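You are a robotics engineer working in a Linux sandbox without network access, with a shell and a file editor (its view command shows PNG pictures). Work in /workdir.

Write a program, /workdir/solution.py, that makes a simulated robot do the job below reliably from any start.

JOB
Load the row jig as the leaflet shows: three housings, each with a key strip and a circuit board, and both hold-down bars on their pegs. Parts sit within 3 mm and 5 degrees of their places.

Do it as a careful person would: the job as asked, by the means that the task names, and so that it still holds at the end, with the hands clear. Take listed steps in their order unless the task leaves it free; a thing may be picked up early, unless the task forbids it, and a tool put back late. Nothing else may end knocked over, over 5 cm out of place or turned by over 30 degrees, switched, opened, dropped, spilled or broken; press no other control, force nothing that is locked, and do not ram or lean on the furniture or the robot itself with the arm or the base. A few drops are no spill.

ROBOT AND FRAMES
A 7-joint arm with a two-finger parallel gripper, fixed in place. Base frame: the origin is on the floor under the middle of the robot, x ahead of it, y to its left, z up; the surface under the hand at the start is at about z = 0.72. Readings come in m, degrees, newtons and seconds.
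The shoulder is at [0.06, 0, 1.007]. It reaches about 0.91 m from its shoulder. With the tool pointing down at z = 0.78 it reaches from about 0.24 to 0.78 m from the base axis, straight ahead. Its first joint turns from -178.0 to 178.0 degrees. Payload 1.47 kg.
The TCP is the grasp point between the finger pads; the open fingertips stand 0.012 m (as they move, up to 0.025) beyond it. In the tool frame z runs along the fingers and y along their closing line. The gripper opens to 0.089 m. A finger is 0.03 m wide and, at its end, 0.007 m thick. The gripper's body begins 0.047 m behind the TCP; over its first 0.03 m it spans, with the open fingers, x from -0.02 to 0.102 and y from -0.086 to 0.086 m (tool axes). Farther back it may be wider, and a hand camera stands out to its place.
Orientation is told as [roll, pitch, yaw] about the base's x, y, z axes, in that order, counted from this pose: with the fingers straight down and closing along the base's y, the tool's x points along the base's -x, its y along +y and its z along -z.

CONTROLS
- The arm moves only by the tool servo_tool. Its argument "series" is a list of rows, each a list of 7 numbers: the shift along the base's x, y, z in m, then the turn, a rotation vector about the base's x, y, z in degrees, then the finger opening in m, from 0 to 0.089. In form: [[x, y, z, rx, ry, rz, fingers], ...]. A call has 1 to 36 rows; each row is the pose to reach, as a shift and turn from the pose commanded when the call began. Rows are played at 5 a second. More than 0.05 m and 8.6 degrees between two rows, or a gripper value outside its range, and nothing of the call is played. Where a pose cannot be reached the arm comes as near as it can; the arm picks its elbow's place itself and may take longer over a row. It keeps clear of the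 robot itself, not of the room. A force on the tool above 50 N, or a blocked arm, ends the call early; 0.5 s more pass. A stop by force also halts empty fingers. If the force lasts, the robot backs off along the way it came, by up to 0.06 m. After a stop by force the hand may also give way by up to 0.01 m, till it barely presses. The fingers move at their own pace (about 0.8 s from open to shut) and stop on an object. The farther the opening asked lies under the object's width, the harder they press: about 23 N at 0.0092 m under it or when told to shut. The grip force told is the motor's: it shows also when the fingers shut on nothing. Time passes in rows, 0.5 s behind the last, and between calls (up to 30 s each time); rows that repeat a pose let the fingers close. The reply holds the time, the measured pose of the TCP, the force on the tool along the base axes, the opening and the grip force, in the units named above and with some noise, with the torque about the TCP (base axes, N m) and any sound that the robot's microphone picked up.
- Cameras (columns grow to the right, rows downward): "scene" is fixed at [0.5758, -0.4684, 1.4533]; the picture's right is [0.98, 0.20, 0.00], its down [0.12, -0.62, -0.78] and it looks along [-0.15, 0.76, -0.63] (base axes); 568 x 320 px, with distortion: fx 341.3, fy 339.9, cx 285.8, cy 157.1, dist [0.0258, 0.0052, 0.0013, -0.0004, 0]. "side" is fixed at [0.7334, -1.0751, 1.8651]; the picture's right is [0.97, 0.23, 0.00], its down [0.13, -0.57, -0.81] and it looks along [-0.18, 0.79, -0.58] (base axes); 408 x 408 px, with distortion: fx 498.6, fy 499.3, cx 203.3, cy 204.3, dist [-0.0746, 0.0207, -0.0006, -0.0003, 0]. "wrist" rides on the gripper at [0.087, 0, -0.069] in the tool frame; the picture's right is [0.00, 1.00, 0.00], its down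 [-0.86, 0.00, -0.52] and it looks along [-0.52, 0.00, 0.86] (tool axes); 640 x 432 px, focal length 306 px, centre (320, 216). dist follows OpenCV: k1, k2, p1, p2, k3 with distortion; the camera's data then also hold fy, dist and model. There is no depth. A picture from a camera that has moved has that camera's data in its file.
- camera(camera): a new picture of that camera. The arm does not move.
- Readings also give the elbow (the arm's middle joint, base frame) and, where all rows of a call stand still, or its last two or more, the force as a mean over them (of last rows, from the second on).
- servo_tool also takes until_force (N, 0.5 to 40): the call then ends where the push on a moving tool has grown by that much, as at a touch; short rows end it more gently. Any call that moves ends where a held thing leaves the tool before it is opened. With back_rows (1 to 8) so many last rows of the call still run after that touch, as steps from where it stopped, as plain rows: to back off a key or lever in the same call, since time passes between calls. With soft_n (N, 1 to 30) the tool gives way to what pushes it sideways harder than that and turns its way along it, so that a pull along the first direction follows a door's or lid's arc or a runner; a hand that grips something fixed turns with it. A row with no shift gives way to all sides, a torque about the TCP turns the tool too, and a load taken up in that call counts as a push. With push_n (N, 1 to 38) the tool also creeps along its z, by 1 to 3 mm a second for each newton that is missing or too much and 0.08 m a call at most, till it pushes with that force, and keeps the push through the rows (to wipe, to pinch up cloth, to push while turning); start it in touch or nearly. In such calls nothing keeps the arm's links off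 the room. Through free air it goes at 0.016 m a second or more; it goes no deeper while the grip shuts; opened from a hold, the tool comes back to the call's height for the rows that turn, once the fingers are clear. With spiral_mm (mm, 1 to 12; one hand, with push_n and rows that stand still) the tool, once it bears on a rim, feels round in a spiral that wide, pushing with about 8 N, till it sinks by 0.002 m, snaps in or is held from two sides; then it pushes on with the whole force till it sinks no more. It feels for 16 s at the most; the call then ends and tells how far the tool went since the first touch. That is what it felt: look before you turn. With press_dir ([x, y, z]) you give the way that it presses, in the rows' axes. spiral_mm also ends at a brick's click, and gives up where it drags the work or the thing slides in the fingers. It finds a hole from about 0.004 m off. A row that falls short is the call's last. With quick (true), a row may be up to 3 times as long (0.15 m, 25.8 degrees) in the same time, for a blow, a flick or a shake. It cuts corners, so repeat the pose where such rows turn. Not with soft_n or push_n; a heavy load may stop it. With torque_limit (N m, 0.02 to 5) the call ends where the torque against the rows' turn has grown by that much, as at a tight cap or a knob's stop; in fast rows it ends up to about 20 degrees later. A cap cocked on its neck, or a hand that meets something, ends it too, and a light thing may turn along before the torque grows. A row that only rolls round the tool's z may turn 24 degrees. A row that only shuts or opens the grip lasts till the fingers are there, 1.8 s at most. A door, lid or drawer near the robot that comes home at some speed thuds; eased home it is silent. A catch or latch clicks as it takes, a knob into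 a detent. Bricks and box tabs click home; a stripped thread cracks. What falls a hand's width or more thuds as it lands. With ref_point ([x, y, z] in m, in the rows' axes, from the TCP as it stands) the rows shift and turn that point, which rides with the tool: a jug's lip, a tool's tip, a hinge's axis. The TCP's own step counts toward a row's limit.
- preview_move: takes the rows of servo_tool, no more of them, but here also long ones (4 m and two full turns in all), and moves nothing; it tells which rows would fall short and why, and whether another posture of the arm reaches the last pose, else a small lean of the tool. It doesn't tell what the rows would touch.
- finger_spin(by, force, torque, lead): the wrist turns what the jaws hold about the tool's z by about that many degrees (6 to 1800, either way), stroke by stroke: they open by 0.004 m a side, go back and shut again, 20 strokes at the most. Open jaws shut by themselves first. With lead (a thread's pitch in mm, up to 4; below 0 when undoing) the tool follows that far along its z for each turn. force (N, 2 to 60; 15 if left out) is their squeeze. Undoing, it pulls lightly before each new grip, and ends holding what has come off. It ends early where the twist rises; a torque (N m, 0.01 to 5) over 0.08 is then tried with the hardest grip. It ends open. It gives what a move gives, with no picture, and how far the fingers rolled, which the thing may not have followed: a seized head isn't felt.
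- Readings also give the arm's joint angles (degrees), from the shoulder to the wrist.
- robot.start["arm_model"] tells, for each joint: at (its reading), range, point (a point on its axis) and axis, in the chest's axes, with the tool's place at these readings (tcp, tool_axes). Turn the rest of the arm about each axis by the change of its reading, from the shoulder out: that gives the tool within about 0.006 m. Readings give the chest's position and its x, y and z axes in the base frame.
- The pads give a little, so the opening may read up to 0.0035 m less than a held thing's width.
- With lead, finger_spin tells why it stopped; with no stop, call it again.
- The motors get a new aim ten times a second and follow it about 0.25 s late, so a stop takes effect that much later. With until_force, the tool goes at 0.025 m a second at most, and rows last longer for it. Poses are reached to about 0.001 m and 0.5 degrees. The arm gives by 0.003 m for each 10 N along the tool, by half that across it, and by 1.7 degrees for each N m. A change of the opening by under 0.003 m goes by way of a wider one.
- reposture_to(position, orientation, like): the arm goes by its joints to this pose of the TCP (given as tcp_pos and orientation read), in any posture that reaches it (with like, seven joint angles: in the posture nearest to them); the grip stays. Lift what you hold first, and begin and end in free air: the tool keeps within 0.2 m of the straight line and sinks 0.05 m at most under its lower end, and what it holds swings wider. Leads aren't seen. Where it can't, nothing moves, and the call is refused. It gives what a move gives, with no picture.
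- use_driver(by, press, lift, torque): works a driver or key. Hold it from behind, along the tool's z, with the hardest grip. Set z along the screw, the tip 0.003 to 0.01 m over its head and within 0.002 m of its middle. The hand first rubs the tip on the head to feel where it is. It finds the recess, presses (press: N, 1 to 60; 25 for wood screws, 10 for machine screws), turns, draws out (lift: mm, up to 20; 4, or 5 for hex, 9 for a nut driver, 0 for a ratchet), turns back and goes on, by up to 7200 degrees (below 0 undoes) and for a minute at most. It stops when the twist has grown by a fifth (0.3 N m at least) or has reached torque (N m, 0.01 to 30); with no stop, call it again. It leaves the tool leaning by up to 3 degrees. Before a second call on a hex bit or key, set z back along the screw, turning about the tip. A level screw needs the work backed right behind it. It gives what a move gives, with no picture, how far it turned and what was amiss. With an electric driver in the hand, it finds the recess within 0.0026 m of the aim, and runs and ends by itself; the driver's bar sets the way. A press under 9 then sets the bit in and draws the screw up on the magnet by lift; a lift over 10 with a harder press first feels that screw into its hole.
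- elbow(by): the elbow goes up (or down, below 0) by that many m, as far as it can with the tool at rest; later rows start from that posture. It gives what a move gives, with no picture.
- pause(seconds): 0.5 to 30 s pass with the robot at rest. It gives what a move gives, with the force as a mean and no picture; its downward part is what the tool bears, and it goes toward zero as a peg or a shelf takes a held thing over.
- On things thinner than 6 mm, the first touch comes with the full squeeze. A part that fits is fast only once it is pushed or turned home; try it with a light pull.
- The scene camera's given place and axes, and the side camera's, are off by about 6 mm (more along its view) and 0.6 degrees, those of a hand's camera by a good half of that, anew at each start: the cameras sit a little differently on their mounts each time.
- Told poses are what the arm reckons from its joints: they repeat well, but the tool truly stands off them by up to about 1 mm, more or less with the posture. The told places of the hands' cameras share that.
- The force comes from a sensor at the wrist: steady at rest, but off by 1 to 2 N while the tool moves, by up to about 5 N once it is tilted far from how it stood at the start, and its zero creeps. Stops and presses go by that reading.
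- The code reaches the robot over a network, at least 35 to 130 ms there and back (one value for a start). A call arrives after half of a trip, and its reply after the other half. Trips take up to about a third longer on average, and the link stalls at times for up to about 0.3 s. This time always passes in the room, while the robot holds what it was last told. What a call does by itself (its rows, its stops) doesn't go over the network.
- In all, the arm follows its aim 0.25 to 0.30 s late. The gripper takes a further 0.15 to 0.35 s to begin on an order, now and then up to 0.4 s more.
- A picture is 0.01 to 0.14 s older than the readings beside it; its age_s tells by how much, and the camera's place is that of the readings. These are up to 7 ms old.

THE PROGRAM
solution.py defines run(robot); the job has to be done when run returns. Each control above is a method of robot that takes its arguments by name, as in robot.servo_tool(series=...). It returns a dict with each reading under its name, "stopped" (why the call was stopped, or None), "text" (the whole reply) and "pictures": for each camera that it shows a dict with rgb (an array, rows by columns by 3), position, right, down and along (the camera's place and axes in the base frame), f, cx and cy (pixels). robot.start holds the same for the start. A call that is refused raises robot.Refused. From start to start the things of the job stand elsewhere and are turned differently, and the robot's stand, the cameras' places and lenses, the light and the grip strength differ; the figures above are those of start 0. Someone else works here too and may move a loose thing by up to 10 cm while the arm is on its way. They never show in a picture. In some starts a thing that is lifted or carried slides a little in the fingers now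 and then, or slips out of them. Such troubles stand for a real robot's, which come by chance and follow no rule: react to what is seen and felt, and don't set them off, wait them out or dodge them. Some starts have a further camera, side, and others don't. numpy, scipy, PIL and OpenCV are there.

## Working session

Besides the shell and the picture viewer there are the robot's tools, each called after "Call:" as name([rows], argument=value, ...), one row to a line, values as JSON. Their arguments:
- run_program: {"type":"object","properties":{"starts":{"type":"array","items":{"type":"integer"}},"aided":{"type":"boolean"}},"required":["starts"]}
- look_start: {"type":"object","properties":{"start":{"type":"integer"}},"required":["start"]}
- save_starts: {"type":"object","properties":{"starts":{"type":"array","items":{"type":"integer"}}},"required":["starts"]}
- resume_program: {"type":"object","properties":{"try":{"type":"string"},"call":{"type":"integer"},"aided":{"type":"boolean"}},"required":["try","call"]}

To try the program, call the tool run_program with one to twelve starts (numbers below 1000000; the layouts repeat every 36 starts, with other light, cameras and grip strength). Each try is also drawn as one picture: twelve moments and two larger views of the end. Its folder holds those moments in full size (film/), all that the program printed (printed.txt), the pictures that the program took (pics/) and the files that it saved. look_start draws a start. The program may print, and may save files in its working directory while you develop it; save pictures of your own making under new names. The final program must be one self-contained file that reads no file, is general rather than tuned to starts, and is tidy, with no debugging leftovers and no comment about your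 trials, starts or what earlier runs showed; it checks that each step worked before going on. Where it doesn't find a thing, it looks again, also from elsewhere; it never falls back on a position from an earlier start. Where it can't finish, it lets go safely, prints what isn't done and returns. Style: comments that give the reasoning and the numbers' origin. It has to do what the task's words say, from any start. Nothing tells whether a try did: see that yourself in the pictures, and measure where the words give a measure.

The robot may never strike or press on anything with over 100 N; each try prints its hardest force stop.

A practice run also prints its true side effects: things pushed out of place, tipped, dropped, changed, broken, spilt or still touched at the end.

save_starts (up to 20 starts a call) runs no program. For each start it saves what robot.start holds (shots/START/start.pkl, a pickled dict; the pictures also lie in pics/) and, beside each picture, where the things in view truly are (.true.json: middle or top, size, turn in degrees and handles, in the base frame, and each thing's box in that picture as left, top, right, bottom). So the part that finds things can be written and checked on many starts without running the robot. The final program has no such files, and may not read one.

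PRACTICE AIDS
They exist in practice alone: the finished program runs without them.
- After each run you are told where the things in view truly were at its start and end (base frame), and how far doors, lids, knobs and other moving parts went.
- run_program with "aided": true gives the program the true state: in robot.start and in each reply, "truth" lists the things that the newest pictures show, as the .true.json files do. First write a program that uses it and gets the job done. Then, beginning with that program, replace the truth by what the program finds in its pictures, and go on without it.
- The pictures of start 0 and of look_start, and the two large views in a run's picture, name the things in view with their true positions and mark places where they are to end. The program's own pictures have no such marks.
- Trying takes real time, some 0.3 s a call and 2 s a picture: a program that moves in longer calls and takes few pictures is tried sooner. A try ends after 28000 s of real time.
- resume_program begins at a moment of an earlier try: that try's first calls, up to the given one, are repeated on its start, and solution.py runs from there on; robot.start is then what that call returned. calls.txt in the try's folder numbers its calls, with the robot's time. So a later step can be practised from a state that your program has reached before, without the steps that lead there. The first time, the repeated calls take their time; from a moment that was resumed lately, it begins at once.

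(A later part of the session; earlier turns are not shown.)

```bash
cd /workdir && sed -n 1,420p solution.py
```

```text
"""Loads the row jig: three housings, a key strip and a circuit board in each, then both hold-down bars.

There is no depth camera, so every thing is found and measured by laying a model of its edges onto pictures
from the hand camera. The models' dimensions are measured off the jig and the parts themselves; where these
stand is always taken from the pictures. A part is measured where it lies, again in the fingers together with
its place, and once more after it is let go. Only then does the next step begin; a part that was moved, slid,
fell or did not seat is looked for and taken anew.

Lengths are in m and angles in radians, except in the tables, which say so.
"""
import copy
from collections import namedtuple
from itertools import product

import cv2
import numpy as np
from scipy.spatial.transform import Rotation

MM = 0.001
DEG = np.pi / 180
BENCH = 0.72            # height of the work surface, from the robot's data


# ---------------------------------------------------------------- poses (4 x 4)

def pose(xyz=(0, 0, 0), turn=(0, 0, 0)):
    """A pose from a place and a rotation vector."""
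    T = np.eye(4)
    T[:3, :3] = Rotation.from_rotvec(turn).as_matrix()
    T[:3, 3] = xyz
    return T


def flat(x, y, z, yaw=0.0):
    return pose((x, y, z), (0, 0, yaw))


def mm(x, y, z):
    return pose((x * MM, y * MM, z * MM))


inv = np.linalg.inv


def apply(T, points):
    return np.asarray(points, float) @ T[:3, :3].T + T[:3, 3]


def turn_of(T):
    return Rotation.from_matrix(T[:3, :3]).as_rotvec()


def yaw_of(T):
    return np.arctan2(T[1, 0], T[0, 0])


def roll_of(T):
    return np.arctan2(T[2, 1], T[2, 2])


def rolled(T, angle):
    """Strips and bars roll about their long axis, which lies 5 mm over their origin."""
    return T @ mm(0, 0, 5) @ pose(turn=(angle, 0, 0)) @ mm(0, 0, -5)


def tilt_of(T):
    return np.arccos(np.clip(T[2, 2], -1, 1))


def wrap(angle):
    return (angle + np.pi) % (2 * np.pi) - np.pi


def apart(A, B):
    """Distance and angle between two poses."""
    D = inv(A) @ B
    return np.linalg.norm(D[:3, 3]), np.linalg.norm(turn_of(D))


# ---------------------------------------------------------------- the hand

# The tool with its fingers straight down, as the robot counts orientations.
DOWN = pose(turn=(0, np.pi, 0))
# The wrist camera (right, down, along) in the tool frame, as the robot tells it.
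MOUNT = np.array([[0, -0.8560, -0.5169, 0.0866],
                  [1, 0, 0, 0],
                  [0, -0.5169, 0.8560, -0.0694],
                  [0, 0, 0, 1]])


def tip_length(opening):
    """How far the fingertips stand beyond the TCP. They swing on 55 mm links,
    which gives the stated 12 mm when open and 25 mm when nearly shut."""
    return np.sqrt(0.055 ** 2 - (opening / 2 - 0.009) ** 2) - 0.030


def finger_boxes(opening):
    """What the fingers and their links hide, in the tool frame, with a margin."""
    w, tip = opening / 2 / MM, tip_length(opening) / MM
    side = [(-17, 17, w - 0.7, w + 8.5, tip - 60, tip + 1), (-17, 17, w, w + 14, tip - 60, tip - 14),
            (-20, 20, w, w + 26, tip - 70, tip - 38), (-20, 20, min(w, 20), 80, -70, tip - 50)]
    other = [(x0, x1, -y1, -y0, z0, z1) for x0, x1, y0, y1, z0, z1 in side]
    return np.array(side + other) * MM


def hidden(points, eye, boxes):
    """Which points have one of the boxes (x0, x1, y0, y1, z0, z1) between them and the eye."""
    if not len(boxes):
        return np.zeros(len(points), bool)
    ray = (eye - points)[:, None] + 1e-12
    a = (boxes[:, 0::2] - points[:, None]) / ray
    b = (boxes[:, 1::2] - points[:, None]) / ray
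    enter, leave = np.minimum(a, b).max(2), np.maximum(a, b).min(2)
    return ((enter < leave) & (leave > 0) & (enter < 1)).any(1)


# ---------------------------------------------------------------- pictures

class View:
    """A picture with its camera's pose. For the wrist camera, `fix` is the error of its mount
    and `gain` undoes its colour cast."""

    def __init__(self, picture, opening=None, fix=np.eye(4), gain=(1, 1, 1)):
        self.rgb = np.float32(np.asarray(picture['rgb']) * gain)
        self.told = np.eye(4)
        axes = np.array([picture['right'], picture['down'], picture['along']]).T
        self.told[:3, :3] = Rotation.from_matrix(axes).as_matrix()
        self.told[:3, 3] = picture['position']
        self.camera = self.told @ fix
        self.focal = np.array([picture['f'], picture.get('fy', picture['f'])])
        # The told centre counts from the picture's corner, arrays from the first pixel's middle.
        self.centre = np.array([picture['cx'], picture['cy']]) - 0.5
        self.dist = picture.get('dist')
        self.tool = self.told @ inv(MOUNT)
        self.blockers = [] if opening is None else [(self.tool, finger_boxes(opening))]
        self.layers = {}

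    def project(self, points, camera=None):
        q = apply(inv(self.camera if camera is None else camera), points)
        xy = q[..., :2] / np.maximum(q[..., 2:], 0.005)
        if self.dist is not None:
            k1, k2, p1, p2, k3 = self.dist
            x, y = xy[..., 0], xy[..., 1]
            r2 = np.minimum(x * x + y * y, 1.5)
            radial = 1 + r2 * (k1 + r2 * (k2 + r2 * k3))
            xy = np.stack([x * radial + 2 * p1 * x * y + p2 * (r2 + 2 * x * x),
                           y * radial + 2 * p2 * x * y + p1 * (r2 + 2 * y * y)], -1)
        return xy * self.focal + self.centre

    def shows(self, points, border=4):
        """Which points lie in the picture and not behind the hand or what it holds."""
        uv = self.project(points)
        size = np.array(self.rgb.shape[1::-1])
        seen = ((uv > border) & (uv < size - 1 - border)).all(1)
        for frame, boxes in self.blockers:
            back = inv(frame)
            seen[seen] = ~hidden(apply(back, points[seen]), apply(back, self.camera[:3, 3]), boxes)
        return seen

    def layer(self, name):
        """One number per pixel in which a kind of edge stands out."""
        if name not in self.layers:
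            r, g, b = np.moveaxis(cv2.GaussianBlur(self.rgb, (0, 0), 0.7), 2, 0)
            total = r + g + b + 40
            self.layers[name] = {
                'light': lambda: 12 * np.sqrt(total / 3),       # the root lifts the black housings
                'green': lambda: 1.3 * (g - (r + b) / 2),
                'red': lambda: r - (g + b) / 2,
                'blue': lambda: b - r,
                # The strips are dark, and bluish without the bench's green; the tint is faint, so it is smoothed.
                'violet': lambda: cv2.GaussianBlur(
                    3 * np.clip(b - g - 1.5 * np.abs(g - r), -5, np.float32(20) * (total < 420)), (0, 0), 1),
            }[name]()
        return self.layers[name]


def sample(image, uv):
    uv = np.asarray(uv, np.float32)
    return cv2.remap(image, uv[..., 0], uv[..., 1], cv2.INTER_LINEAR, borderMode=cv2.BORDER_REPLICATE)


# ---------------------------------------------------------------- edge models

ROUGH, FINE = 1, 2      # an edge serves to find a thing from afar, to measure it closely, or both


class Shape:
    """A thing as points on its visible edges, and boxes that it fills; given in mm.

    Each edge point knows its outward direction, the layer in which it shows, and whether that
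    layer is higher (+1) or lower (-1) inside, or either (0). `skirt` is the height of a wall
    under the edge that looks like the top: seen from outside, the wall's foot is the outline.
    """

    def __init__(self):
        self.rows = []
        self.boxes = np.zeros((0, 6))
        self.colour = None
        self.sides = [(np.eye(4), self)]

    def other_side(self, *turns):
        """A new shape for what this one shows when it lies on another side: the side on which z points up
        in a frame that is turned by one of these (yaw, roll), in degrees."""
        side = Shape()
        self.sides += [(flat(0, 0, 0, yaw * DEG) @ pose(turn=(roll * DEG, 0, 0)), side) for yaw, roll in turns]
        return side

    def upper_side(self, T):
        return max(self.sides, key=lambda side: (T @ side[0])[2, 2])

    def add(self, xy, out, z, layer='light', sign=1, skirt=0, use=ROUGH | FINE):
        for p, n in zip(xy, out):
            self.rows.append(((p[0] * MM, p[1] * MM, z * MM), (n[0], n[1], 0), layer, sign, skirt * MM, use))
        self.points, self.out, self.layer, self.sign, self.skirt, self.use = map(np.array, zip(*self.rows))

    def path(self, corners, z, step=5, **look):
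        """Straight edges through corners that are listed counter-clockwise."""
        corners = np.array(corners, float)
        for a, b in zip(corners, corners[1:]):
            length = np.linalg.norm(b - a)
            count = max(1, round(length / step))
            out = (b - a)[::-1] * (1, -1) / length
            self.add([a + (b - a) * (k + 0.5) / count for k in range(count)], [out] * count, z, **look)

    def rectangle(self, x, y, half_x, half_y, z, **look):
        self.path([(x + i * half_x, y + j * half_y) for i, j in ((-1, -1), (1, -1), (1, 1), (-1, 1), (-1, -1))],
                  z, **look)

    def circle(self, x, y, radius, z, count=10, use=FINE, **look):
        angle = (np.arange(count) + 0.5) * 2 * np.pi / count
        out = np.c_[np.cos(angle), np.sin(angle)]
        self.add((x, y) + radius * out, out, z, use=use, **look)

    def paint(self, xs, ys, z, layer, least):
        """Points on its face, where the layer is at least so high: a third of what the part's colour gives."""
        self.colour = np.array(list(product(xs, ys, [z]))) * MM, layer, least

    def solid(self, x, y, half_x, half_y, z0, z1):
        self.boxes = np.vstack([self.boxes, np.array([x - half_x, x + half_x, y - half_y, y + half_y, z0, z1]) * MM])


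def jig_shape():
    """Origin: on the bench under the middle nest; y points away from the label, to the back."""
    s = Shape()
    s.rectangle(0, -0.8, 151.8, 152.8, 10.2, step=10, layer='blue', sign=-1, skirt=10)
    s.rectangle(0, -144.1, 60, 9, 10.8, step=8, use=FINE)         # the label
    s.solid(0, -0.8, 151, 152, 0, 9.7)
    for side in (-1, 1):
        guides = [(side * 137.8, y + 1.2, 5.2, 32) for y in (-88, 0, 88)]
        guides += [(side * 94, y, 22, half) for y, half in ((-127.5, 4.2), (-44, 8.6), (44, 8.6), (127.5, 4.2))]
        for x, y, half_x, half_y in guides:
            s.rectangle(x, y, half_x, half_y, 24.8, step=10, use=FINE)
            s.solid(x, y, half_x - 0.5, half_y - 0.5, 10, 24.3)
            s.solid(x, y, half_x - 3, half_y - 3, 24, 29)           # its tapered top
        for y in (-143.7, 142.1):
            s.circle(side * 93.5, y, 7, 31.2, sign=0)
            s.solid(side * 93.5, y, 4.5, 4.5, 10, 30)
            s.solid(side * 93.5, y, 2, 2, 30, 55)                   # the peg
    return s


def housing_shape():
    """Origin: under the middle; the row of key holes lies toward +y."""
    s = Shape()
    end = [(122, -34.5), (124, -26), (131, -22), (123, -10), (121, 0), (122, 12), (130, 24), (130, 34.5)]
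    s.path(end + [(-x, y) for x, y in end[::-1]] + end[:1], 20, step=10, sign=-1, use=ROUGH)
    for side in (-1, 1):
        s.path([(-115 * side, -32.8 * side), (115 * side, -32.8 * side)], 19.7, step=10, sign=-1, use=FINE)
        for x, y in ((23.2, 28.3), (23.2, 13.8), (69, 21.8)):       # the bosses that bear the board
            s.circle(side * x, y, 2.55, 14.4)
        s.solid(0, side * 33.6, 125, 0.5, 0, 19)
        s.solid(side * 124, 0, 0.5, 33, 0, 17)
    for x, y in ((-35.7, -12.6), (37.2, -12.6)):
        s.circle(x, y, 2.55, 14.4)
    for x, y, z in ((-109.7, 27.7, 27.3), (-79.8, 27.8, 29.3), (79.1, 25.9, 29.6), (118.2, 26.4, 22.6),
                    (107.4, -16.6, 28.5), (-107.9, -13.6, 30.1), (-56.7, -13.6, 30.4)):      # tall posts
        s.circle(x, y, 2.85, z)
        s.solid(x, y, 1.9, 1.9, 9, z - 0.5)
    s.path([(35, 8.4), (-35, 8.4)], 12.1, use=FINE)                 # the display's frame
    s.solid(0, 0, 120, 32, 0, 3)
    return s


def strip_shape():
    """Origin: level with the tips of the keys, which point down."""
    s = Shape()
    s.rectangle(0, 0, 65.6, 8, 8.7, layer='violet', use=ROUGH)
    for side in (-1, 1):
        for a, b in ((-63, -28), (-18, 18), (28, 63)):              # the edge between the notches
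            s.path([(side * a, -side * 8), (side * b, -side * 8)], 8.7, sign=0, skirt=2, use=FINE)
        s.path([(side * 65.6, -side * 6), (side * 65.6, side * 6)], 8.7, step=3, sign=0, skirt=2, use=FINE)
    for x in (-56.1, -33.45, -11.4, 11.4, 33.45, 56.1):
        s.circle(x, 0, 6.15, 8.8, count=12, sign=-1)                # the hollow behind a key
    s.paint((-45, -22, 0, 22, 45), (-2, 0, 2), 8.7, 'violet', 9)
    s.solid(0, 0, 64, 6.5, 6.5, 8.2)
    s.solid(0, 0, 60, 3, 0, 6.5)
    return s


def board_shape():
    """Origin: in the top face; the wings lie toward +y, the connectors toward +x."""
    s = Shape()
    for line in ([(70, 29.5), (-70, 29.5)], [(-40, -29.5), (44, -29.5)], [(-71, 8.6), (-53, 8.6)],
                 [(58, 8.6), (71, 8.6)]):
        s.path(line, 0, layer='green')
    # The long edges fit just as well when shifted along themselves; the short ones and the holes have to outweigh them.
    for line in ([(73.8, 11), (73.8, 27)], [(-74.1, 27), (-74.1, 11)], [(-49.2, 5), (-49.2, -21)],
                 [(-48.2, -23.6), (-43.2, -28.6)]):
        s.path(line, 0, step=2.5, layer='green')
    for x, y in ((-68.1, 19.9), (69.6, 19.9), *product((-22.7, 23.7), (12, 26.5)),
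                 *product((-35.2, 1.7, 37.7), [-14.5])):
        s.circle(x, y, 1.35, 0, count=6, layer='green', sign=-1)
    s.rectangle(-2.3, -1, 25.2, 5.95, 0.3, layer='green', sign=-1)   # the label
    s.paint(range(-40, 41, 10), (-18, 15, 24), 0, 'green', 14)
    s.solid(49.5, -3, 2.7, 14.5, 0.3, 6.2)
    s.solid(0, 0, 47, 28, -1.5, -0.3)
    s.solid(0, 0, 20, 10, -4, -1.5)
    s.solid(0, 19, 72, 9, -1.5, -0.3)
    return s


def bar_shape():
    """Origin: under the knob; x along the bar."""
    s = Shape()
    under, tipped = s.other_side((0, 180)), s.other_side((0, 90), (180, 90))
    for side in (-1, 1):
        for face, z in ((s, 10), (under, 0)):
            for a, b in ((-150, -14), (14, 150)):
                face.path([(side * a, -side * 7.9), (side * b, -side * 7.9)], z, step=8, layer='red')
            face.path([(side * 151.8, -side * 6), (side * 151.8, side * 6)], z, step=3, layer='red')
            face.circle(side * 143, 0, 3.4, z, layer='red', sign=-1)
        tipped.path([(-150 * side, 5 - 5 * side), (150 * side, 5 - 5 * side)], 7.9, step=12, layer='red')
        tipped.path([(151.8 * side, 5 - 4 * side), (151.8 * side, 5 + 4 * side)], 7.9, step=1.5, layer='red')
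        # Only the knob, or its absence, tells which way up the bar is; so these edges get many points.
        tipped.path([(8.9 * side, 17), (8.9 * side, 28)], 0, step=0.7, sign=0, use=FINE)
        under.path([(-14 * side, -7.9 * side), (14 * side, -7.9 * side)], 0, step=0.7, layer='red', use=FINE)
    s.circle(0, 0, 8.9, 29.8, count=16, sign=0)
    s.paint(range(-135, 136, 10), [0], 5, 'red', 40)                # on its axis, to serve for every side
    s.solid(0, 0, 7, 7, 11, 29)
    s.solid(0, 0, 151, 7, 0, 9.5)
    return s


# ---------------------------------------------------------------- finding and measuring

def match_edges(shape, T, view, span, use):
    """Looks across each visible edge point, `span` pixels either way, for the picture's edge.
    Gives the points, their normals in the picture, the edges found and how clear these are."""
    eye = apply(inv(T), view.camera[:3, 3])
    points = shape.points.copy()
    points[:, 2] -= shape.skirt * (((eye - points) * shape.out).sum(1) > 0)
    seen = (shape.use & use > 0) & view.shows(apply(T, points)) & ~hidden(points, eye, shape.boxes)
    points, out, layer, sign = points[seen], shape.out[seen], shape.layer[seen], shape.sign[seen, None]
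    uv = view.project(apply(T, points))
    along = view.project(apply(T, points + np.cross((0, 0, 0.1 * MM), out))) - uv
    along /= np.linalg.norm(along, axis=1, keepdims=True) + 1e-12
    normal = along[:, ::-1] * (1, -1)
    normal *= np.sign(((view.project(apply(T, points + 0.1 * MM * out)) - uv) * normal).sum(1, keepdims=True))
    steps = np.arange(-np.ceil(span) - 1.5, np.ceil(span) + 1.6, 0.5)
    profile = np.zeros((len(points), len(steps)))
    for name in set(layer):
        mine = layer == name
        line = uv[mine, None] + normal[mine, None] * steps[:, None]
        profile[mine] = np.mean([sample(view.layer(name), line + k * along[mine, None]) for k in (-1.2, 0, 1.2)], 0)
    fall = (profile[:, :-4] - profile[:, 4:]) / 2
    fall = np.where(sign == 0, np.abs(fall), fall * sign)
    left, mid, right, steps = fall[:, :-2], fall[:, 1:-1], fall[:, 2:], steps[3:-3]
    # Of several edges a strong and near one wins; the root keeps a far, glaring one from winning.
    merit = np.sqrt(np.maximum(mid, 0)) * ((mid >= left) & (mid > right)) * np.exp(-0.7 * (steps / span) ** 2)
    rows, best = np.arange(len(points)), merit.argmax(1)
    a, b, c = left[rows, best], mid[rows, best], right[rows, best]
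    offset = steps[best] + 0.25 * np.clip((a - c) / np.minimum(a - 2 * b + c, -1e-6), -1, 1)
    # Grain gives slopes of about 1 a pixel; from 4 on an edge counts fully.
    clear = np.clip((b - 1.0) / 3.0, 0, 1) * (merit[rows, best] > 0)
    return points, normal, uv + normal * offset[:, None], clear, sign[:, 0]


# score: the share of the visible edge points that lie on an edge; seen: how many of all are visible
Fit = namedtuple('Fit', 'pose score seen')

# How far a pose may be from its guess (one sigma): shifts along and turns about the thing's own axes.
LYING = np.array([10 * MM, 10 * MM, 0.5 * MM, 0.2 * DEG, 0.2 * DEG, 5 * DEG])
LOOSE = np.array([10 * MM, 10 * MM, 5 * MM, 5 * DEG, 5 * DEG, 5 * DEG])
# The stated error of the hand camera's mount, which is largest along its view.
MOUNT_SLACK = np.array([3 * MM, 3 * MM, 8 * MM, 0.4 * DEG, 0.4 * DEG, 0.4 * DEG])


def fit(shape, guess, views, slack=LYING, spans=((6, ROUGH), (3, ROUGH), (3, FINE), (2, FINE), (1.5, FINE)),
        mount=False):
    """Moves the shape from the guess until its edges lie on those in the pictures, searching in ever
    narrower spans. With `mount` the views' common mounting error is fitted too, and set in them."""
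    slack = np.r_[slack, MOUNT_SLACK] if mount else slack
    slack = np.r_[slack, 0.4]       # blur lets bright things look larger, by a fraction of a pixel
    x = np.zeros(len(slack))        # in sigmas

    def state(x):
        d = x * slack
        return guess @ pose(d[:3], d[3:6]), [v.told @ pose(d[6:9], d[9:12]) if mount else v.camera for v in views]

    def misses(x):
        T, cameras = state(x)
        return np.concatenate([
            ((view.project(apply(T, points), camera) - found) * normal).sum(1) + x[-1] * slack[-1] * sign
            for view, camera, (points, normal, found, _, sign) in zip(views, cameras, matches)])

    for span, use in spans:
        matches = [match_edges(shape, state(x)[0], view, span, use) for view in views]
        clear = np.concatenate([m[3] for m in matches])
        if len(clear) < 10:
            return Fit(guess, 0.0, 0.0)
        miss = misses(x)
        slope = np.array([misses(x + 1e-3 * e) - miss for e in np.eye(len(x))]).T / 1e-3
        step = np.zeros(len(x))
        for scale in span * np.array([1, 0.6, 0.4, 0.3, 0.3]):
            # Neighbouring points err alike, so each counts as if it were good to only a pixel.
            weight = clear / (1 + ((miss + slope @ step) / scale) ** 2) ** 2
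            step = np.linalg.solve(slope.T * weight @ slope + np.eye(len(x)), -slope.T * weight @ miss - x)
        x = x + step
        T, cameras = state(x)
        for view, camera in zip(views, cameras):
```

```bash
cd /workdir && sed -n 420,900p solution.py
```

```text
        for view, camera in zip(views, cameras):
            view.camera = camera
    score = np.mean(np.minimum(2 * clear, 1) * (np.abs(misses(x)) < 1))
    return Fit(T, float(score), len(clear) / np.count_nonzero(shape.use & use))


def search(shape, views, frame, half_size, yaws, cell, count):
    """Rough places of a shape that lies level in the plane of `frame`, within `half_size` of its origin.
    The pictures are laid flat at the height of the shape's outline, and the outline is tried at every
    cell and yaw against their edge directions. Gives (score, pose) for the best places."""
    rough = shape.use & ROUGH > 0
    points, out, layers = shape.points[rough], shape.out[rough] * shape.sign[rough, None], shape.layer[rough]
    margin = int(np.linalg.norm(points[:, :2], axis=1).max() / cell) + 2
    nx, ny = (np.array(half_size) / cell).astype(int)
    x, y = np.meshgrid(np.arange(-nx - margin, nx + margin + 1), np.arange(-ny - margin, ny + margin + 1))
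    grid = apply(frame, np.stack([x * cell, y * cell, np.full(x.shape, np.median(points[:, 2]))], -1))
    fields, total = {name: np.zeros((2,) + x.shape, np.float32) for name in set(layers)}, 1e-4
    for view in views:
        coarse = grid[::4, ::4]
        seen = view.shows(coarse.reshape(-1, 3)).reshape(coarse.shape[:2]).astype(np.uint8)
        seen = cv2.erode(np.kron(seen, np.ones((4, 4), np.uint8))[:x.shape[0], :x.shape[1]], np.ones((5, 5)))
        ray = view.camera[:3, 3] - grid
        weight = seen * (ray[..., 2] / np.linalg.norm(ray, axis=2)) ** 4    # steep views distort least
        total = total + weight
        for name, field in fields.items():
            image = cv2.GaussianBlur(sample(view.layer(name), view.project(grid)), (0, 0), 0.8)
            rise = np.array(np.gradient(image)[::-1])
            field -= weight * rise / (np.hypot(*rise) + 4)                  # direction counts, not contrast
    fields = {name: [cv2.GaussianBlur((f / total).astype(np.float32), (0, 0), 0.8) for f in field]
              for name, field in fields.items()}
    best = np.full((2 * ny + 1, 2 * nx + 1), -1e9, np.float32)
    best_yaw = np.zeros(best.shape)
    for yaw in yaws:
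        turn = flat(0, 0, 0, yaw)
        score = np.zeros_like(best)
        cells = np.rint(apply(turn, points) / cell).astype(int) + margin
        for (i, j, _), n, name in zip(cells, apply(turn, out), layers):
            for axis in (0, 1):
                score = cv2.scaleAdd(fields[name][axis][j:j + 2 * ny + 1, i:i + 2 * nx + 1], n[axis], score)
        best_yaw[score > best] = yaw
        best = np.maximum(best, score)
    found = []
    for _ in range(count):
        j, i = np.unravel_index(best.argmax(), best.shape)
        T = flat((i - nx) * cell, (j - ny) * cell, 0, best_yaw[j, i])
        found.append((best[j, i] / len(points), frame @ T))
        # Another of the same kind can't have its middle inside this one.
        taken = apply(T, cv2.boxPoints(cv2.minAreaRect(np.float32(points[:, :2]))) @ np.eye(2, 3))
        cv2.fillConvexPoly(best, np.int32(taken[:, :2] / cell + (nx, ny)), -1e9)
    return found


def has_colour(shape, T, views):
    """Other things have straight edges too; this asks whether the face between them is the part's."""
    if shape.colour is None:
        return True
    points, layer, least = shape.colour
    points = apply(T, points)
    values = np.concatenate([sample(v.layer(layer), v.project(points)[None])[0][v.shows(points)] for v in views])
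    return len(values) > 0 and np.mean(values > least) > 0.4        # glare may whiten the rest


def masked(views, things):
    """The views with these (shape, pose) things standing in the way."""
    views = [copy.copy(view) for view in views]
    for view in views:
        view.blockers = view.blockers + [(T, shape.boxes) for shape, T in things]
    return views


# The spans, in pixels, for a thing that is known to about 2 mm or to about 8 mm: a pixel is 0.5 to 1 mm of it.
NEAR = ((4, FINE), (3, FINE), (2, FINE), (1.5, FINE))
FAR = ((10, ROUGH), (6, ROUGH), (6, FINE), (4, FINE), (3, FINE), (2, FINE), (1.5, FINE))


def refit(shape, guess, views, slack, good, tries):
    """A fit near the guess; while that scores less than `good`, wider ones from scattered guesses."""
    frame, shape = shape.upper_side(guess)
    guess = guess @ frame
    scatter = np.random.default_rng(0).normal(size=(tries, 6)) * slack * np.linspace(0, 0.7, tries)[:, None]
    best = fit(shape, guess, views, slack, NEAR)
    for k, d in enumerate(scatter):
        if best.score >= good:
            break
        start = (best.pose if k % 2 else guess) @ pose(d[:3], d[3:])
        best = max(best, fit(shape, start, views, slack, FAR), key=lambda f: f.score)
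    return best._replace(pose=best.pose @ inv(frame))


# ---------------------------------------------------------------- room to move

def faces(boxes, step):
    """Points on the two z faces of boxes."""
    points = []
    for x0, x1, y0, y1, z0, z1 in boxes:
        x, y = (np.linspace(a, b, int((b - a) / step) + 2) for a, b in ((x0, x1), (y0, y1)))
        points.append(np.stack(np.meshgrid(x, y, (z0, z1)), -1).reshape(-1, 3))
    return np.vstack(points)


def finger_points(opening):
    """The fingers' ends and the steps by which they thicken, in the tool frame."""
    w, tip = opening / 2 / MM, tip_length(opening) / MM
    return np.array([(x, side * (w + y), tip - up) for x in np.linspace(-15, 15, 11) for side in (-1, 1)
                     for y, up in ((0, 0), (3.5, 0), (7, 0), (10, 14), (13, 16), (19, 38), (25, 38))]) * MM


# The lower face of the gripper's body and camera, from the robot's data.
BODY = np.array([(x, y, -47) for x in np.linspace(-20, 102, 13) for y in np.linspace(-86, 86, 18)]) * MM


class Relief:
    """How high the known things stand over the bench, on a 1 mm grid round the jig."""

    HALF = np.array([800, 400])

    def __init__(self, jig, things, margin=1):
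        self.back = inv(jig)
        self.height = np.zeros(2 * self.HALF + 1, np.float32)
        for shape, T in things:
            points = apply(self.back @ T, faces(shape.boxes, 1.5 * MM))
            np.maximum.at(self.height, self.cells(points), np.float32(points[:, 2]))
        self.height = cv2.dilate(self.height, np.ones((2 * margin + 1,) * 2))

    def cells(self, points):
        return tuple(np.clip(np.rint(points[:, :2] / MM).astype(int) + self.HALF, 0, 2 * self.HALF).T)

    def depth(self, T, points):
        """By how much a body at T, given by points on it, has to rise to be clear."""
        points = apply(self.back @ T, points)
        return (self.height[self.cells(points)] - points[:, 2]).max()


# ---------------------------------------------------------------- the arm

OPEN = 0.089
SHOULDER = np.array([0.06, 0, 1.007])       # both from the robot's data
REACH = 0.992                   # the greatest stretch at which the arm is still trusted to get there
ABOVE_ALL = BENCH + 0.12        # the TCP's height at which the fingers pass over a bar on top of the pegs


def azimuth(T):
    return np.arctan2(T[1, 3] - SHOULDER[1], T[0, 3] - SHOULDER[0])


def stretch(T):
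    """How far the wrist is from the shoulder, as a share of the straight arm's 0.649 m.
    By the arm's model the wrist lies 0.247 m behind the TCP and 0.076 m beside the tool's axis."""
    flange = T[:3, 3] - 0.247 * T[:3, 2] - SHOULDER
    along = flange @ T[:3, 2]
    return np.hypot(along, np.linalg.norm(flange - along * T[:3, 2]) - 0.076) / 0.649


def roll_joint(T):
    """The last joint's angle for a tool that points down, with the elbow upright."""
    return wrap(azimuth(T) - yaw_of(T))


def raised(T, by):
    return flat(0, 0, by) @ T


def leg(A, B, step):
    """Poses along the straight way from A to B, at most `step` and 8 degrees apart (a row may turn by 8.6)."""
    shift, turn = B[:3, 3] - A[:3, 3], turn_of(B @ inv(A))
    count = int(max(np.linalg.norm(shift) / step, np.linalg.norm(turn) / (8 * DEG))) + 1
    return [pose(A[:3, 3] + share * shift, share * turn) @ pose(turn=turn_of(A))
            for share in np.arange(1, count + 1) / count]


def halfway(A, B):
    """The middle between two tool poses, turning the way on which the last joint stays in its range."""
    turn = wrap(azimuth(B) - azimuth(A)) - (roll_joint(B) - roll_joint(A))
    return pose((A[:3, 3] + B[:3, 3]) / 2, (0, 0, turn / 2)) @ pose(turn=turn_of(A))


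def eye_pose(point, heading, height, slant):
    """The tool pose at which the camera sees the point from `height` away, leaning by `slant`
    toward `heading`. The tool's x points that way too; at a slant of 31 degrees the tool is upright."""
    camera = (flat(*point, heading) @ pose(turn=(0, slant, 0)) @ flat(0, 0, height, -np.pi / 2)
              @ pose(turn=(np.pi, 0, 0)))
    return camera @ inv(MOUNT)


class Arm:
    """Moves the tool to poses in the base frame, and keeps the newest readings."""

    def __init__(self, robot):
        self.robot = robot
        self.grip = OPEN
        self.fix, self.gain = np.eye(4), np.ones(3)
        self.note(robot.start)

    def note(self, reply):
        self.tool = pose(reply['tcp_pos'], Rotation.from_euler('xyz', reply['orientation'], True).as_rotvec()) @ DOWN
        self.opening = reply['opening']
        self.joints = np.array(reply['joint angles'])
        self.stopped = reply['stopped']

    def move(self, *targets, grip=None, step=0.04, hold=2, **options):
        """Goes along straight legs, `step` a row, and tells whether it got there.
        Rows count from the measured pose, so a lag of the joints behind their aim cancels."""
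        self.grip = self.grip if grip is None else float(np.clip(grip, 0, OPEN))
        path = [self.tool]
        for target in targets:
            path += leg(path[-1], target, step)
        while len(path) > 1:
            start, part, path = path[0], path[1:34], path[33:]      # a call takes 36 rows, with those that hold
            part += [part[-1]] * (hold if len(path) < 2 else 0)
            rows = [[*(T[:3, 3] - start[:3, 3]), *(turn_of(T @ inv(start)) / DEG), self.grip] for T in part]
            self.note(self.robot.servo_tool(series=np.array(rows).tolist(), **options))
            if self.stopped:
                return False
        return apart(self.tool, targets[-1])[0] < 5 * MM

    def settle(self, T, points, within):
        """Nudges the tool until these points of it are within so much, sideways, of where T has them.
        Each move misses by a few tenths of a millimetre of its own, so only a share of the miss is made up."""
        for _ in range(10):
            if np.linalg.norm((apply(self.tool, points) - apply(T, points))[:, :2], axis=1).max() < within:
                break
            miss = inv(self.tool) @ T
            self.move(self.tool @ pose(0.7 * miss[:3, 3], 0.7 * turn_of(miss)))

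    def fingers(self, opening):
        self.move(self.tool, grip=opening, hold=0)

    def swing(self, T):
        """Goes through free air by the joints, into the posture with the elbow upright."""
        like = [azimuth(T) / DEG, 0, 0, 110, 0, 70, roll_joint(T) / DEG]
        orientation = Rotation.from_matrix((T @ inv(DOWN))[:3, :3]).as_euler('xyz', True)
        self.note(self.robot.reposture_to(position=T[:3, 3].tolist(), orientation=orientation.tolist(),
                                          like=np.array(like).tolist()))
        self.note(self.robot.pause(seconds=0.5))

    def travel(self, T, grip=OPEN):
        """Takes the empty hand up, across above everything on the bench, and down to T."""
        start, end = (raised(P, max(0, ABOVE_ALL - P[2, 3])) for P in (self.tool, T))
        if start[2, 3] > self.tool[2, 3] + 0.02:
            self.move(start, hold=0)
        if abs(self.joints[2]) > 30:        # the elbow has wandered off to one side
            self.note(self.robot.elbow(by=0.2))
        upright = abs(self.joints[2]) < 55 and abs(self.joints[6] * DEG - roll_joint(self.tool)) < 90 * DEG
        if upright and self.move(halfway(start, end), end, T, grip=grip):
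            return True
        # The arm has wound itself up. A swing may stray and sink, so it is made above the leaflet's stand.
        start, end = (raised(P, max(0, BENCH + 0.33 - P[2, 3])) for P in (self.tool, end))
        self.move(start, grip=grip, hold=0)
        try:
            self.swing(end)
        except self.robot.Refused:
            return self.move(halfway(start, end), end, T)
        return self.move(T)

    def look(self):
        return View(self.robot.camera(camera='wrist')['pictures']['wrist'], self.opening, self.fix, self.gain)


# ---------------------------------------------------------------- the parts and their places

# A way to take a part, in its frame and in mm: where the fingertips go, the heading of the tool's x,
# the width between the pads, the gap a side on the way down, by how much the tips may end too high,
# and how much this grip is disliked. A grip with `rolls` is for a part that has rolled over by so many degrees:
# the hand then stays upright, with its tips 5 mm below the given point.
Grip = namedtuple('Grip', 'x y z yaw width gap spare cost rolls', defaults=[None])
SHUT = Grip(*[0] * 8)       # the shut fingertips, to push with

# lies: the usual height of its origin when loose; half: half its length and width; alike: looks the same when turned
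# by 180 degrees; sure, good: scores from which a fit is believed, and is not bettered by trying on;
# entry: from how high above its place it can first touch the jig; off: how far from its place it may be measured
# and still count as seated: the job's 3 mm, less twice the error of measuring;
# rests: the other rolls, in degrees, at which it can come to rest.
Kind = namedtuple('Kind', 'name shape grips lies half alike sure good entry off rests', defaults=[2.2 * MM, ()])

LENGTHWISE = np.pi / 2
JIG = jig_shape()
HOUSING = Kind('housing', housing_shape(),
               # Beyond 55 mm from the middle the fingers would meet the nest's guides.
               [Grip(x, 0, 3, 0, 69.5, 6, 8, abs(x) / 30) for x in (0, -25, 25, -50, 50)],
               lies=0, half=(0.125, 0.034), alike=False, sure=0.55, good=0.7, entry=0.022,
               off=5 * MM)      # its nest leaves it 1.2 mm of play, and outside the nest it lies 15 mm too high
STRIP = Kind('key strip', strip_shape(),
             [Grip(x, 0, 1.5, 0, 16, 4.5, 4.5, abs(x) / 30) for x in (0, -15, 15, -30, 30, -45, 45, -58, 58)]
             + [Grip(x, 0, 5.5, 0, 14, 5, 4, 8 + abs(x) / 30, rolls=(15, 110)) for x in (0, -15, 15, -45, 45)],
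             lies=0.011, half=(0.0656, 0.008), alike=True, sure=0.6, good=0.8, entry=0.004, rests=(-55, 55))
BOARD = Kind('circuit board', board_shape(),
             # By its edges; by the connectors only where the fingers have no room beside it.
             [Grip(x, 0, -7, 0, 59, 4, 3, abs(x) / 10) for x in (0, -12, 12, -25, 25)]
             + [Grip(49.5, -4, 1, LENGTHWISE, 7, 5, 2.5, 6)],
             lies=0.017, half=(0.074, 0.0295), alike=False, sure=0.5, good=0.75, entry=0.008)
BAR = Kind('hold-down bar', bar_shape(),
           # By the knob; by the bar itself only where the knob can't be had.
           [Grip(0, 0, 11.5, 0, 18, 11, 8, 0)]
           + [Grip(0, 0, z, LENGTHWISE, 18, 8, 3.5, z / 8, rolls=(20, 110)) for z in (28, 35)]
           + [Grip(x, 0, 5, 0, 14, 7, 5, 8, rolls=(15, 180)) for x in (-44, 44)]
           + [Grip(0, 0, 5, 0, 14, 7, 5, 0, rolls=(110, 180))],
           lies=0, half=(0.143, 0.008), alike=True, sure=0.7, good=0.8, entry=0.027, rests=(-90, 90, 180))
KINDS = [HOUSING, STRIP, BOARD, BAR]

# A part's place: in the frame of the jig, or of the housing in the seat `base`.
Seat = namedtuple('Seat', 'name kind base offset')


def leaflet():
    """The places in the leaflet's order: housings, strips, boards, bars.
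    A strip's keys lie in the housing's holes, a board's holes over its bosses, a bar's holes on the pegs."""
    nests = {row: Seat(f'{row} housing', HOUSING, None, mm(0, y, 10.2))
             for row, y in (('front', -88), ('middle', 0), ('back', 88))}
    seats = list(nests.values())
    seats += [Seat(f'{row} key strip', STRIP, nest, mm(0, 21.2, 3.5)) for row, nest in nests.items()]
    seats += [Seat(f'{row} circuit board', BOARD, nest, mm(-0.5, 1.85, 16.3)) for row, nest in nests.items()]
    return seats + [Seat(f'{side} hold-down bar', BAR, None, mm(x, -0.8, 31.2) @ flat(0, 0, 0, np.pi / 2))
                    for side, x in (('left', -93.5), ('right', 93.5))]


class Part:
    """A part as last seen. It is in `doubt` once something may have moved it, and `passed` from when it
    was seen to sit until the hand touches it again."""

    def __init__(self, kind, T):
        self.kind, self.pose = kind, T
        self.seat = None
        self.doubt = self.passed = False

    def face(self, T):
        """Counts a part that looks the same both ways as pointing the way of T."""
        if self.kind.alike and self.pose[:3, 0] @ T[:3, 0] < 0:
            self.pose = self.pose @ flat(0, 0, 0, np.pi)

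    def is_at(self, T):
        """Whether a part of this kind at T would have to be this very one. Long edges also fit when they are
        shifted along themselves, or along the line of sight."""
        D = inv(rolled(self.pose, -roll_of(self.pose))) @ rolled(T, -roll_of(T))
        along, across, above = np.abs(D[:3, 3])
        return abs(D[1, 0]) < np.sin(12 * DEG) and along < 1.5 * self.kind.half[0] and across < 7 * MM + 0.3 * above

    def corners(self):
        return np.array([(*(np.array(self.kind.half) * signs), 0) for signs in product((-1, 1), repeat=2)])


def hand(grip, flip, pitch, roll, part_roll=0):
    """The tool's pose in the part's frame."""
    turn = flat(0, 0, 0, grip.yaw + flip * np.pi) @ pose(turn=(roll, 0, 0)) @ pose(turn=(0, pitch, 0))
    if grip.rolls:
        tips = pose(turn=(-part_roll, 0, 0)) @ turn @ mm(0, 0, -5)
    else:       # a leaning hand is raised so that its lowest corner keeps the depth
        tips = mm(0, 0, 15 * abs(np.sin(pitch)) + grip.width / 2 * abs(np.sin(roll))) @ turn
    return mm(grip.x, grip.y, grip.z) @ tips @ flat(0, 0, tip_length(grip.width * MM), np.pi) @ DOWN


def least_roll(G):
    """How nearly level a hand that holds a part at G can set it down. By the size of its body and wrist, the hand
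    can lean over the bench by 50 degrees with the camera up, by 25 with the camera down, and hardly sideways."""
    rolls = np.array(sorted(range(-180, 181), key=abs)) * DEG
    x, y, z = G[:3, :3].T @ (0 * rolls, np.sin(rolls), np.cos(rolls))       # the vertical, in the tool's axes
    can = (z < 0) & (x < np.sin(50 * DEG)) & (x > -np.sin(25 * DEG)) & (abs(y) < np.sin(6 * DEG))
    return rolls[can.argmax()]


class Mishap(Exception):
    """A step did not work; the part has to be looked for and taken anew."""


# ---------------------------------------------------------------- the job

# How a part may lie after a fall, and how it may sit in the fingers without and with a slide.
FALLEN = np.array([8 * MM, 8 * MM, 10 * MM, 14 * DEG, 10 * DEG, 5 * DEG])
FIRM = np.array([0.4 * MM, 0.7 * MM, 0.4 * MM, 0.7 * DEG, 0.5 * DEG, 0.7 * DEG])
SLID = np.array([6 * MM, 1 * MM, 5 * MM, 2 * DEG, 6 * DEG, 1 * DEG])
# The arm's own error from one posture to another is up to 1 mm.
KNOWN = np.array([0.6 * MM, 0.6 * MM, 0.4 * MM, 0.1 * DEG, 0.1 * DEG, 0.15 * DEG])
# A fallen part may lie on the bench, on the tray, in a housing or on top of one.
HEIGHTS = np.array([2, 14, 26, 38]) * MM


class Job:
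    def __init__(self, robot):
        self.robot = robot
        self.arm = Arm(robot)
        self.seats = leaflet()
        self.attempts = {seat.name: [] for seat in self.seats}      # where each attempt left its part
        self.jig = None
        self.parts = []
        self.homes = []         # (kind, pose) where parts lay at first: free places, once these are gone
        self.failed = []        # (grip, tool pose) of the attempts that failed since a part was last taken
        self.held = None        # the pose, in the tool frame, of the part in the fingers
        self.width = 0
        self.touched = False    # whether the hand has been at work since the last look over the whole jig
        self.upset = False      # whether something has gone wrong since then

    def things(self, but=()):
        return [(JIG, self.jig)] + [(p.kind.shape, p.pose) for p in self.parts if p not in but]

    def part_in(self, name):
        return next((p for p in self.parts if p.seat == name), None)

    def next_seat(self):
        return next((seat for seat in self.seats if not self.part_in(seat.name)), None)

    def place_of(self, seat):
        if seat.base is None:
            return self.jig @ seat.offset
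        # A housing lies flat on the jig; only its play in the nest is taken from the pictures, at its rim.
        T = inv(self.jig) @ self.part_in(seat.base.name).pose @ mm(0, 0, 20)
        return self.jig @ flat(T[0, 3], T[1, 3], 10.2 * MM, yaw_of(T)) @ seat.offset

    def sits(self, part, seat):
        """Tilt is judged by the corners' heights, since the roll of a narrow part is hard to see."""
        place = self.place_of(seat)
        # The scatter of measuring is no reason to undo good work, or to go on and on over a near miss.
        off = part.kind.off + 0.1 * MM * (6 if part.passed else min(6, len(self.attempts[seat.name])))
        part.face(place)
        miss = inv(place) @ part.pose
        aside = np.hypot(*miss[:2, 3])
        if part.kind is BOARD:      # nor may its play and that of its housing add up to more
            aside = max(aside, np.hypot(*(inv(self.jig @ seat.base.offset @ seat.offset) @ part.pose)[:2, 3]))
        return (aside < off and abs(yaw_of(miss)) < 3.5 * DEG and miss[2, 2] > 0
                and apply(miss, part.corners())[:, 2].max() < off and miss[2, 3] > -off - 1 * MM)

    def covered(self, part):
        """A board hides the strip under it, and much of the housing. But as long as it lies on the housing's
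        bosses, 16 mm up, it shows by its own place that the housing sits."""
        boards = [(inv(part.pose) @ p.pose)[:3, 3] for p in self.parts if p.kind is BOARD]
        return any(part.kind is STRIP and np.linalg.norm(at) < 0.05
                   or part.kind is HOUSING and np.linalg.norm(at - (0, 0, 0.016)) < 0.008 for at in boards)

    def in_the_way(self, seat):
        """A board or a bar that lies over the place of a part which belongs under it, or None."""
        place, points = self.place_of(seat), faces(seat.kind.shape.boxes, 5 * MM)
        later = KINDS[max(2, KINDS.index(seat.kind) + 1):]
        return next((p for p in self.parts if p.kind in later
                     and Relief(self.jig, [(p.kind.shape, p.pose)]).depth(place, points) > 0), None)

    # ------------------------------------------------------------ looking

    def find_jig(self):
        """Finds the jig, and from five views of it the hand camera's mounting error and colour cast."""
        arm = self.arm
        guesses = [T for name, picture in self.robot.start['pictures'].items() if name != 'wrist'
                   for _, T in search(JIG, [View(picture)], flat(0.2, 0, BENCH), (0.6, 0.8),
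                                      np.arange(0, 90, 3) * DEG, 6 * MM, 1)]
        # Failing these, the hand camera goes round the bench within the arm's reach.
        guesses += [flat(0, 0, BENCH, a * DEG) @ flat(0.5, 0, 0) for a in (0, 25, -25, 50, -50, 75, -75)]
        for guess in guesses:
            if not arm.travel(eye_pose(guess[:3, 3], azimuth(guess), 0.34, 12 * DEG)):
                continue
            views = [arm.look()]
            T = search(JIG, views, flat(*guess[:3, 3]), (0.15, 0.15), np.arange(0, 180, 2) * DEG, 3 * MM, 1)[0][1]
            best = max((fit(JIG, T @ flat(0, 0, 0, k * np.pi / 2), views, LOOSE, FAR) for k in range(4)),
                       key=lambda f: f.score)
            if best.score < 0.55:
                continue
            T = flat(*best.pose[:2, 3], BENCH, yaw_of(best.pose))
            # Opposite views tell the camera's shift from the jig's; two side by side tell its roll from the jig's yaw.
            for turn, along, height, slant in ((0, 0, 0.23, 31), (90, 0.15, 0.28, 8), (90, -0.15, 0.28, 8),
                                               (180, 0, 0.23, 31)):
                arm.travel(eye_pose(apply(T, (along, 0, 0)), yaw_of(T) + turn * DEG, height, slant * DEG))
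                views.append(arm.look())
            best = fit(JIG, T, views, LYING, ((12, ROUGH),) + FAR, mount=True)
            if best.score > 0.65:
                self.jig = best.pose
                arm.fix = inv(views[0].told) @ views[0].camera
                plate = apply(self.jig, np.array(list(product(range(-50, 51, 10), range(-50, 101, 10), [10]))) * MM)
                arm.gain = 170 / np.median(sample(views[0].rgb, views[0].project(plate)[None])[0], 0)
                return True
        return False

    def look_at(self, T, height, shifts):
        """Pictures of a place from `height` above, the camera shifted by (along, across) the jig's rows."""
        u, v, _ = (inv(self.jig) @ T)[:3, 3]
        point = self.jig @ flat(u, min(v, 0.09), 0.015)      # no nearer to the leaflet behind the jig
        # Heading along the rows, the picture's wide side spans the bench; heading outward reaches farthest.
        headings = sorted(yaw_of(self.jig) + np.array([0, np.pi]), key=lambda h: abs(wrap(h - yaw_of(self.arm.tool))))
        options = [[flat(*self.jig[:3, :2] @ shift) @ eye_pose(point[:3, 3], heading, height, slant * DEG)
                    for shift in shifts]
                   for heading in headings + [azimuth(point)] for slant in (10, 20, 0, 30, -15)]
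        # The first option that neither folds nor stretches the arm, and keeps its last joint within 125 degrees.
        poses = min(options, key=lambda poses: sum(
            max(0, abs(stretch(P) - 0.65) - 0.3) + max(0, abs(roll_joint(P)) - 2.2) for P in poses))
        views = []
        for P in poses:
```

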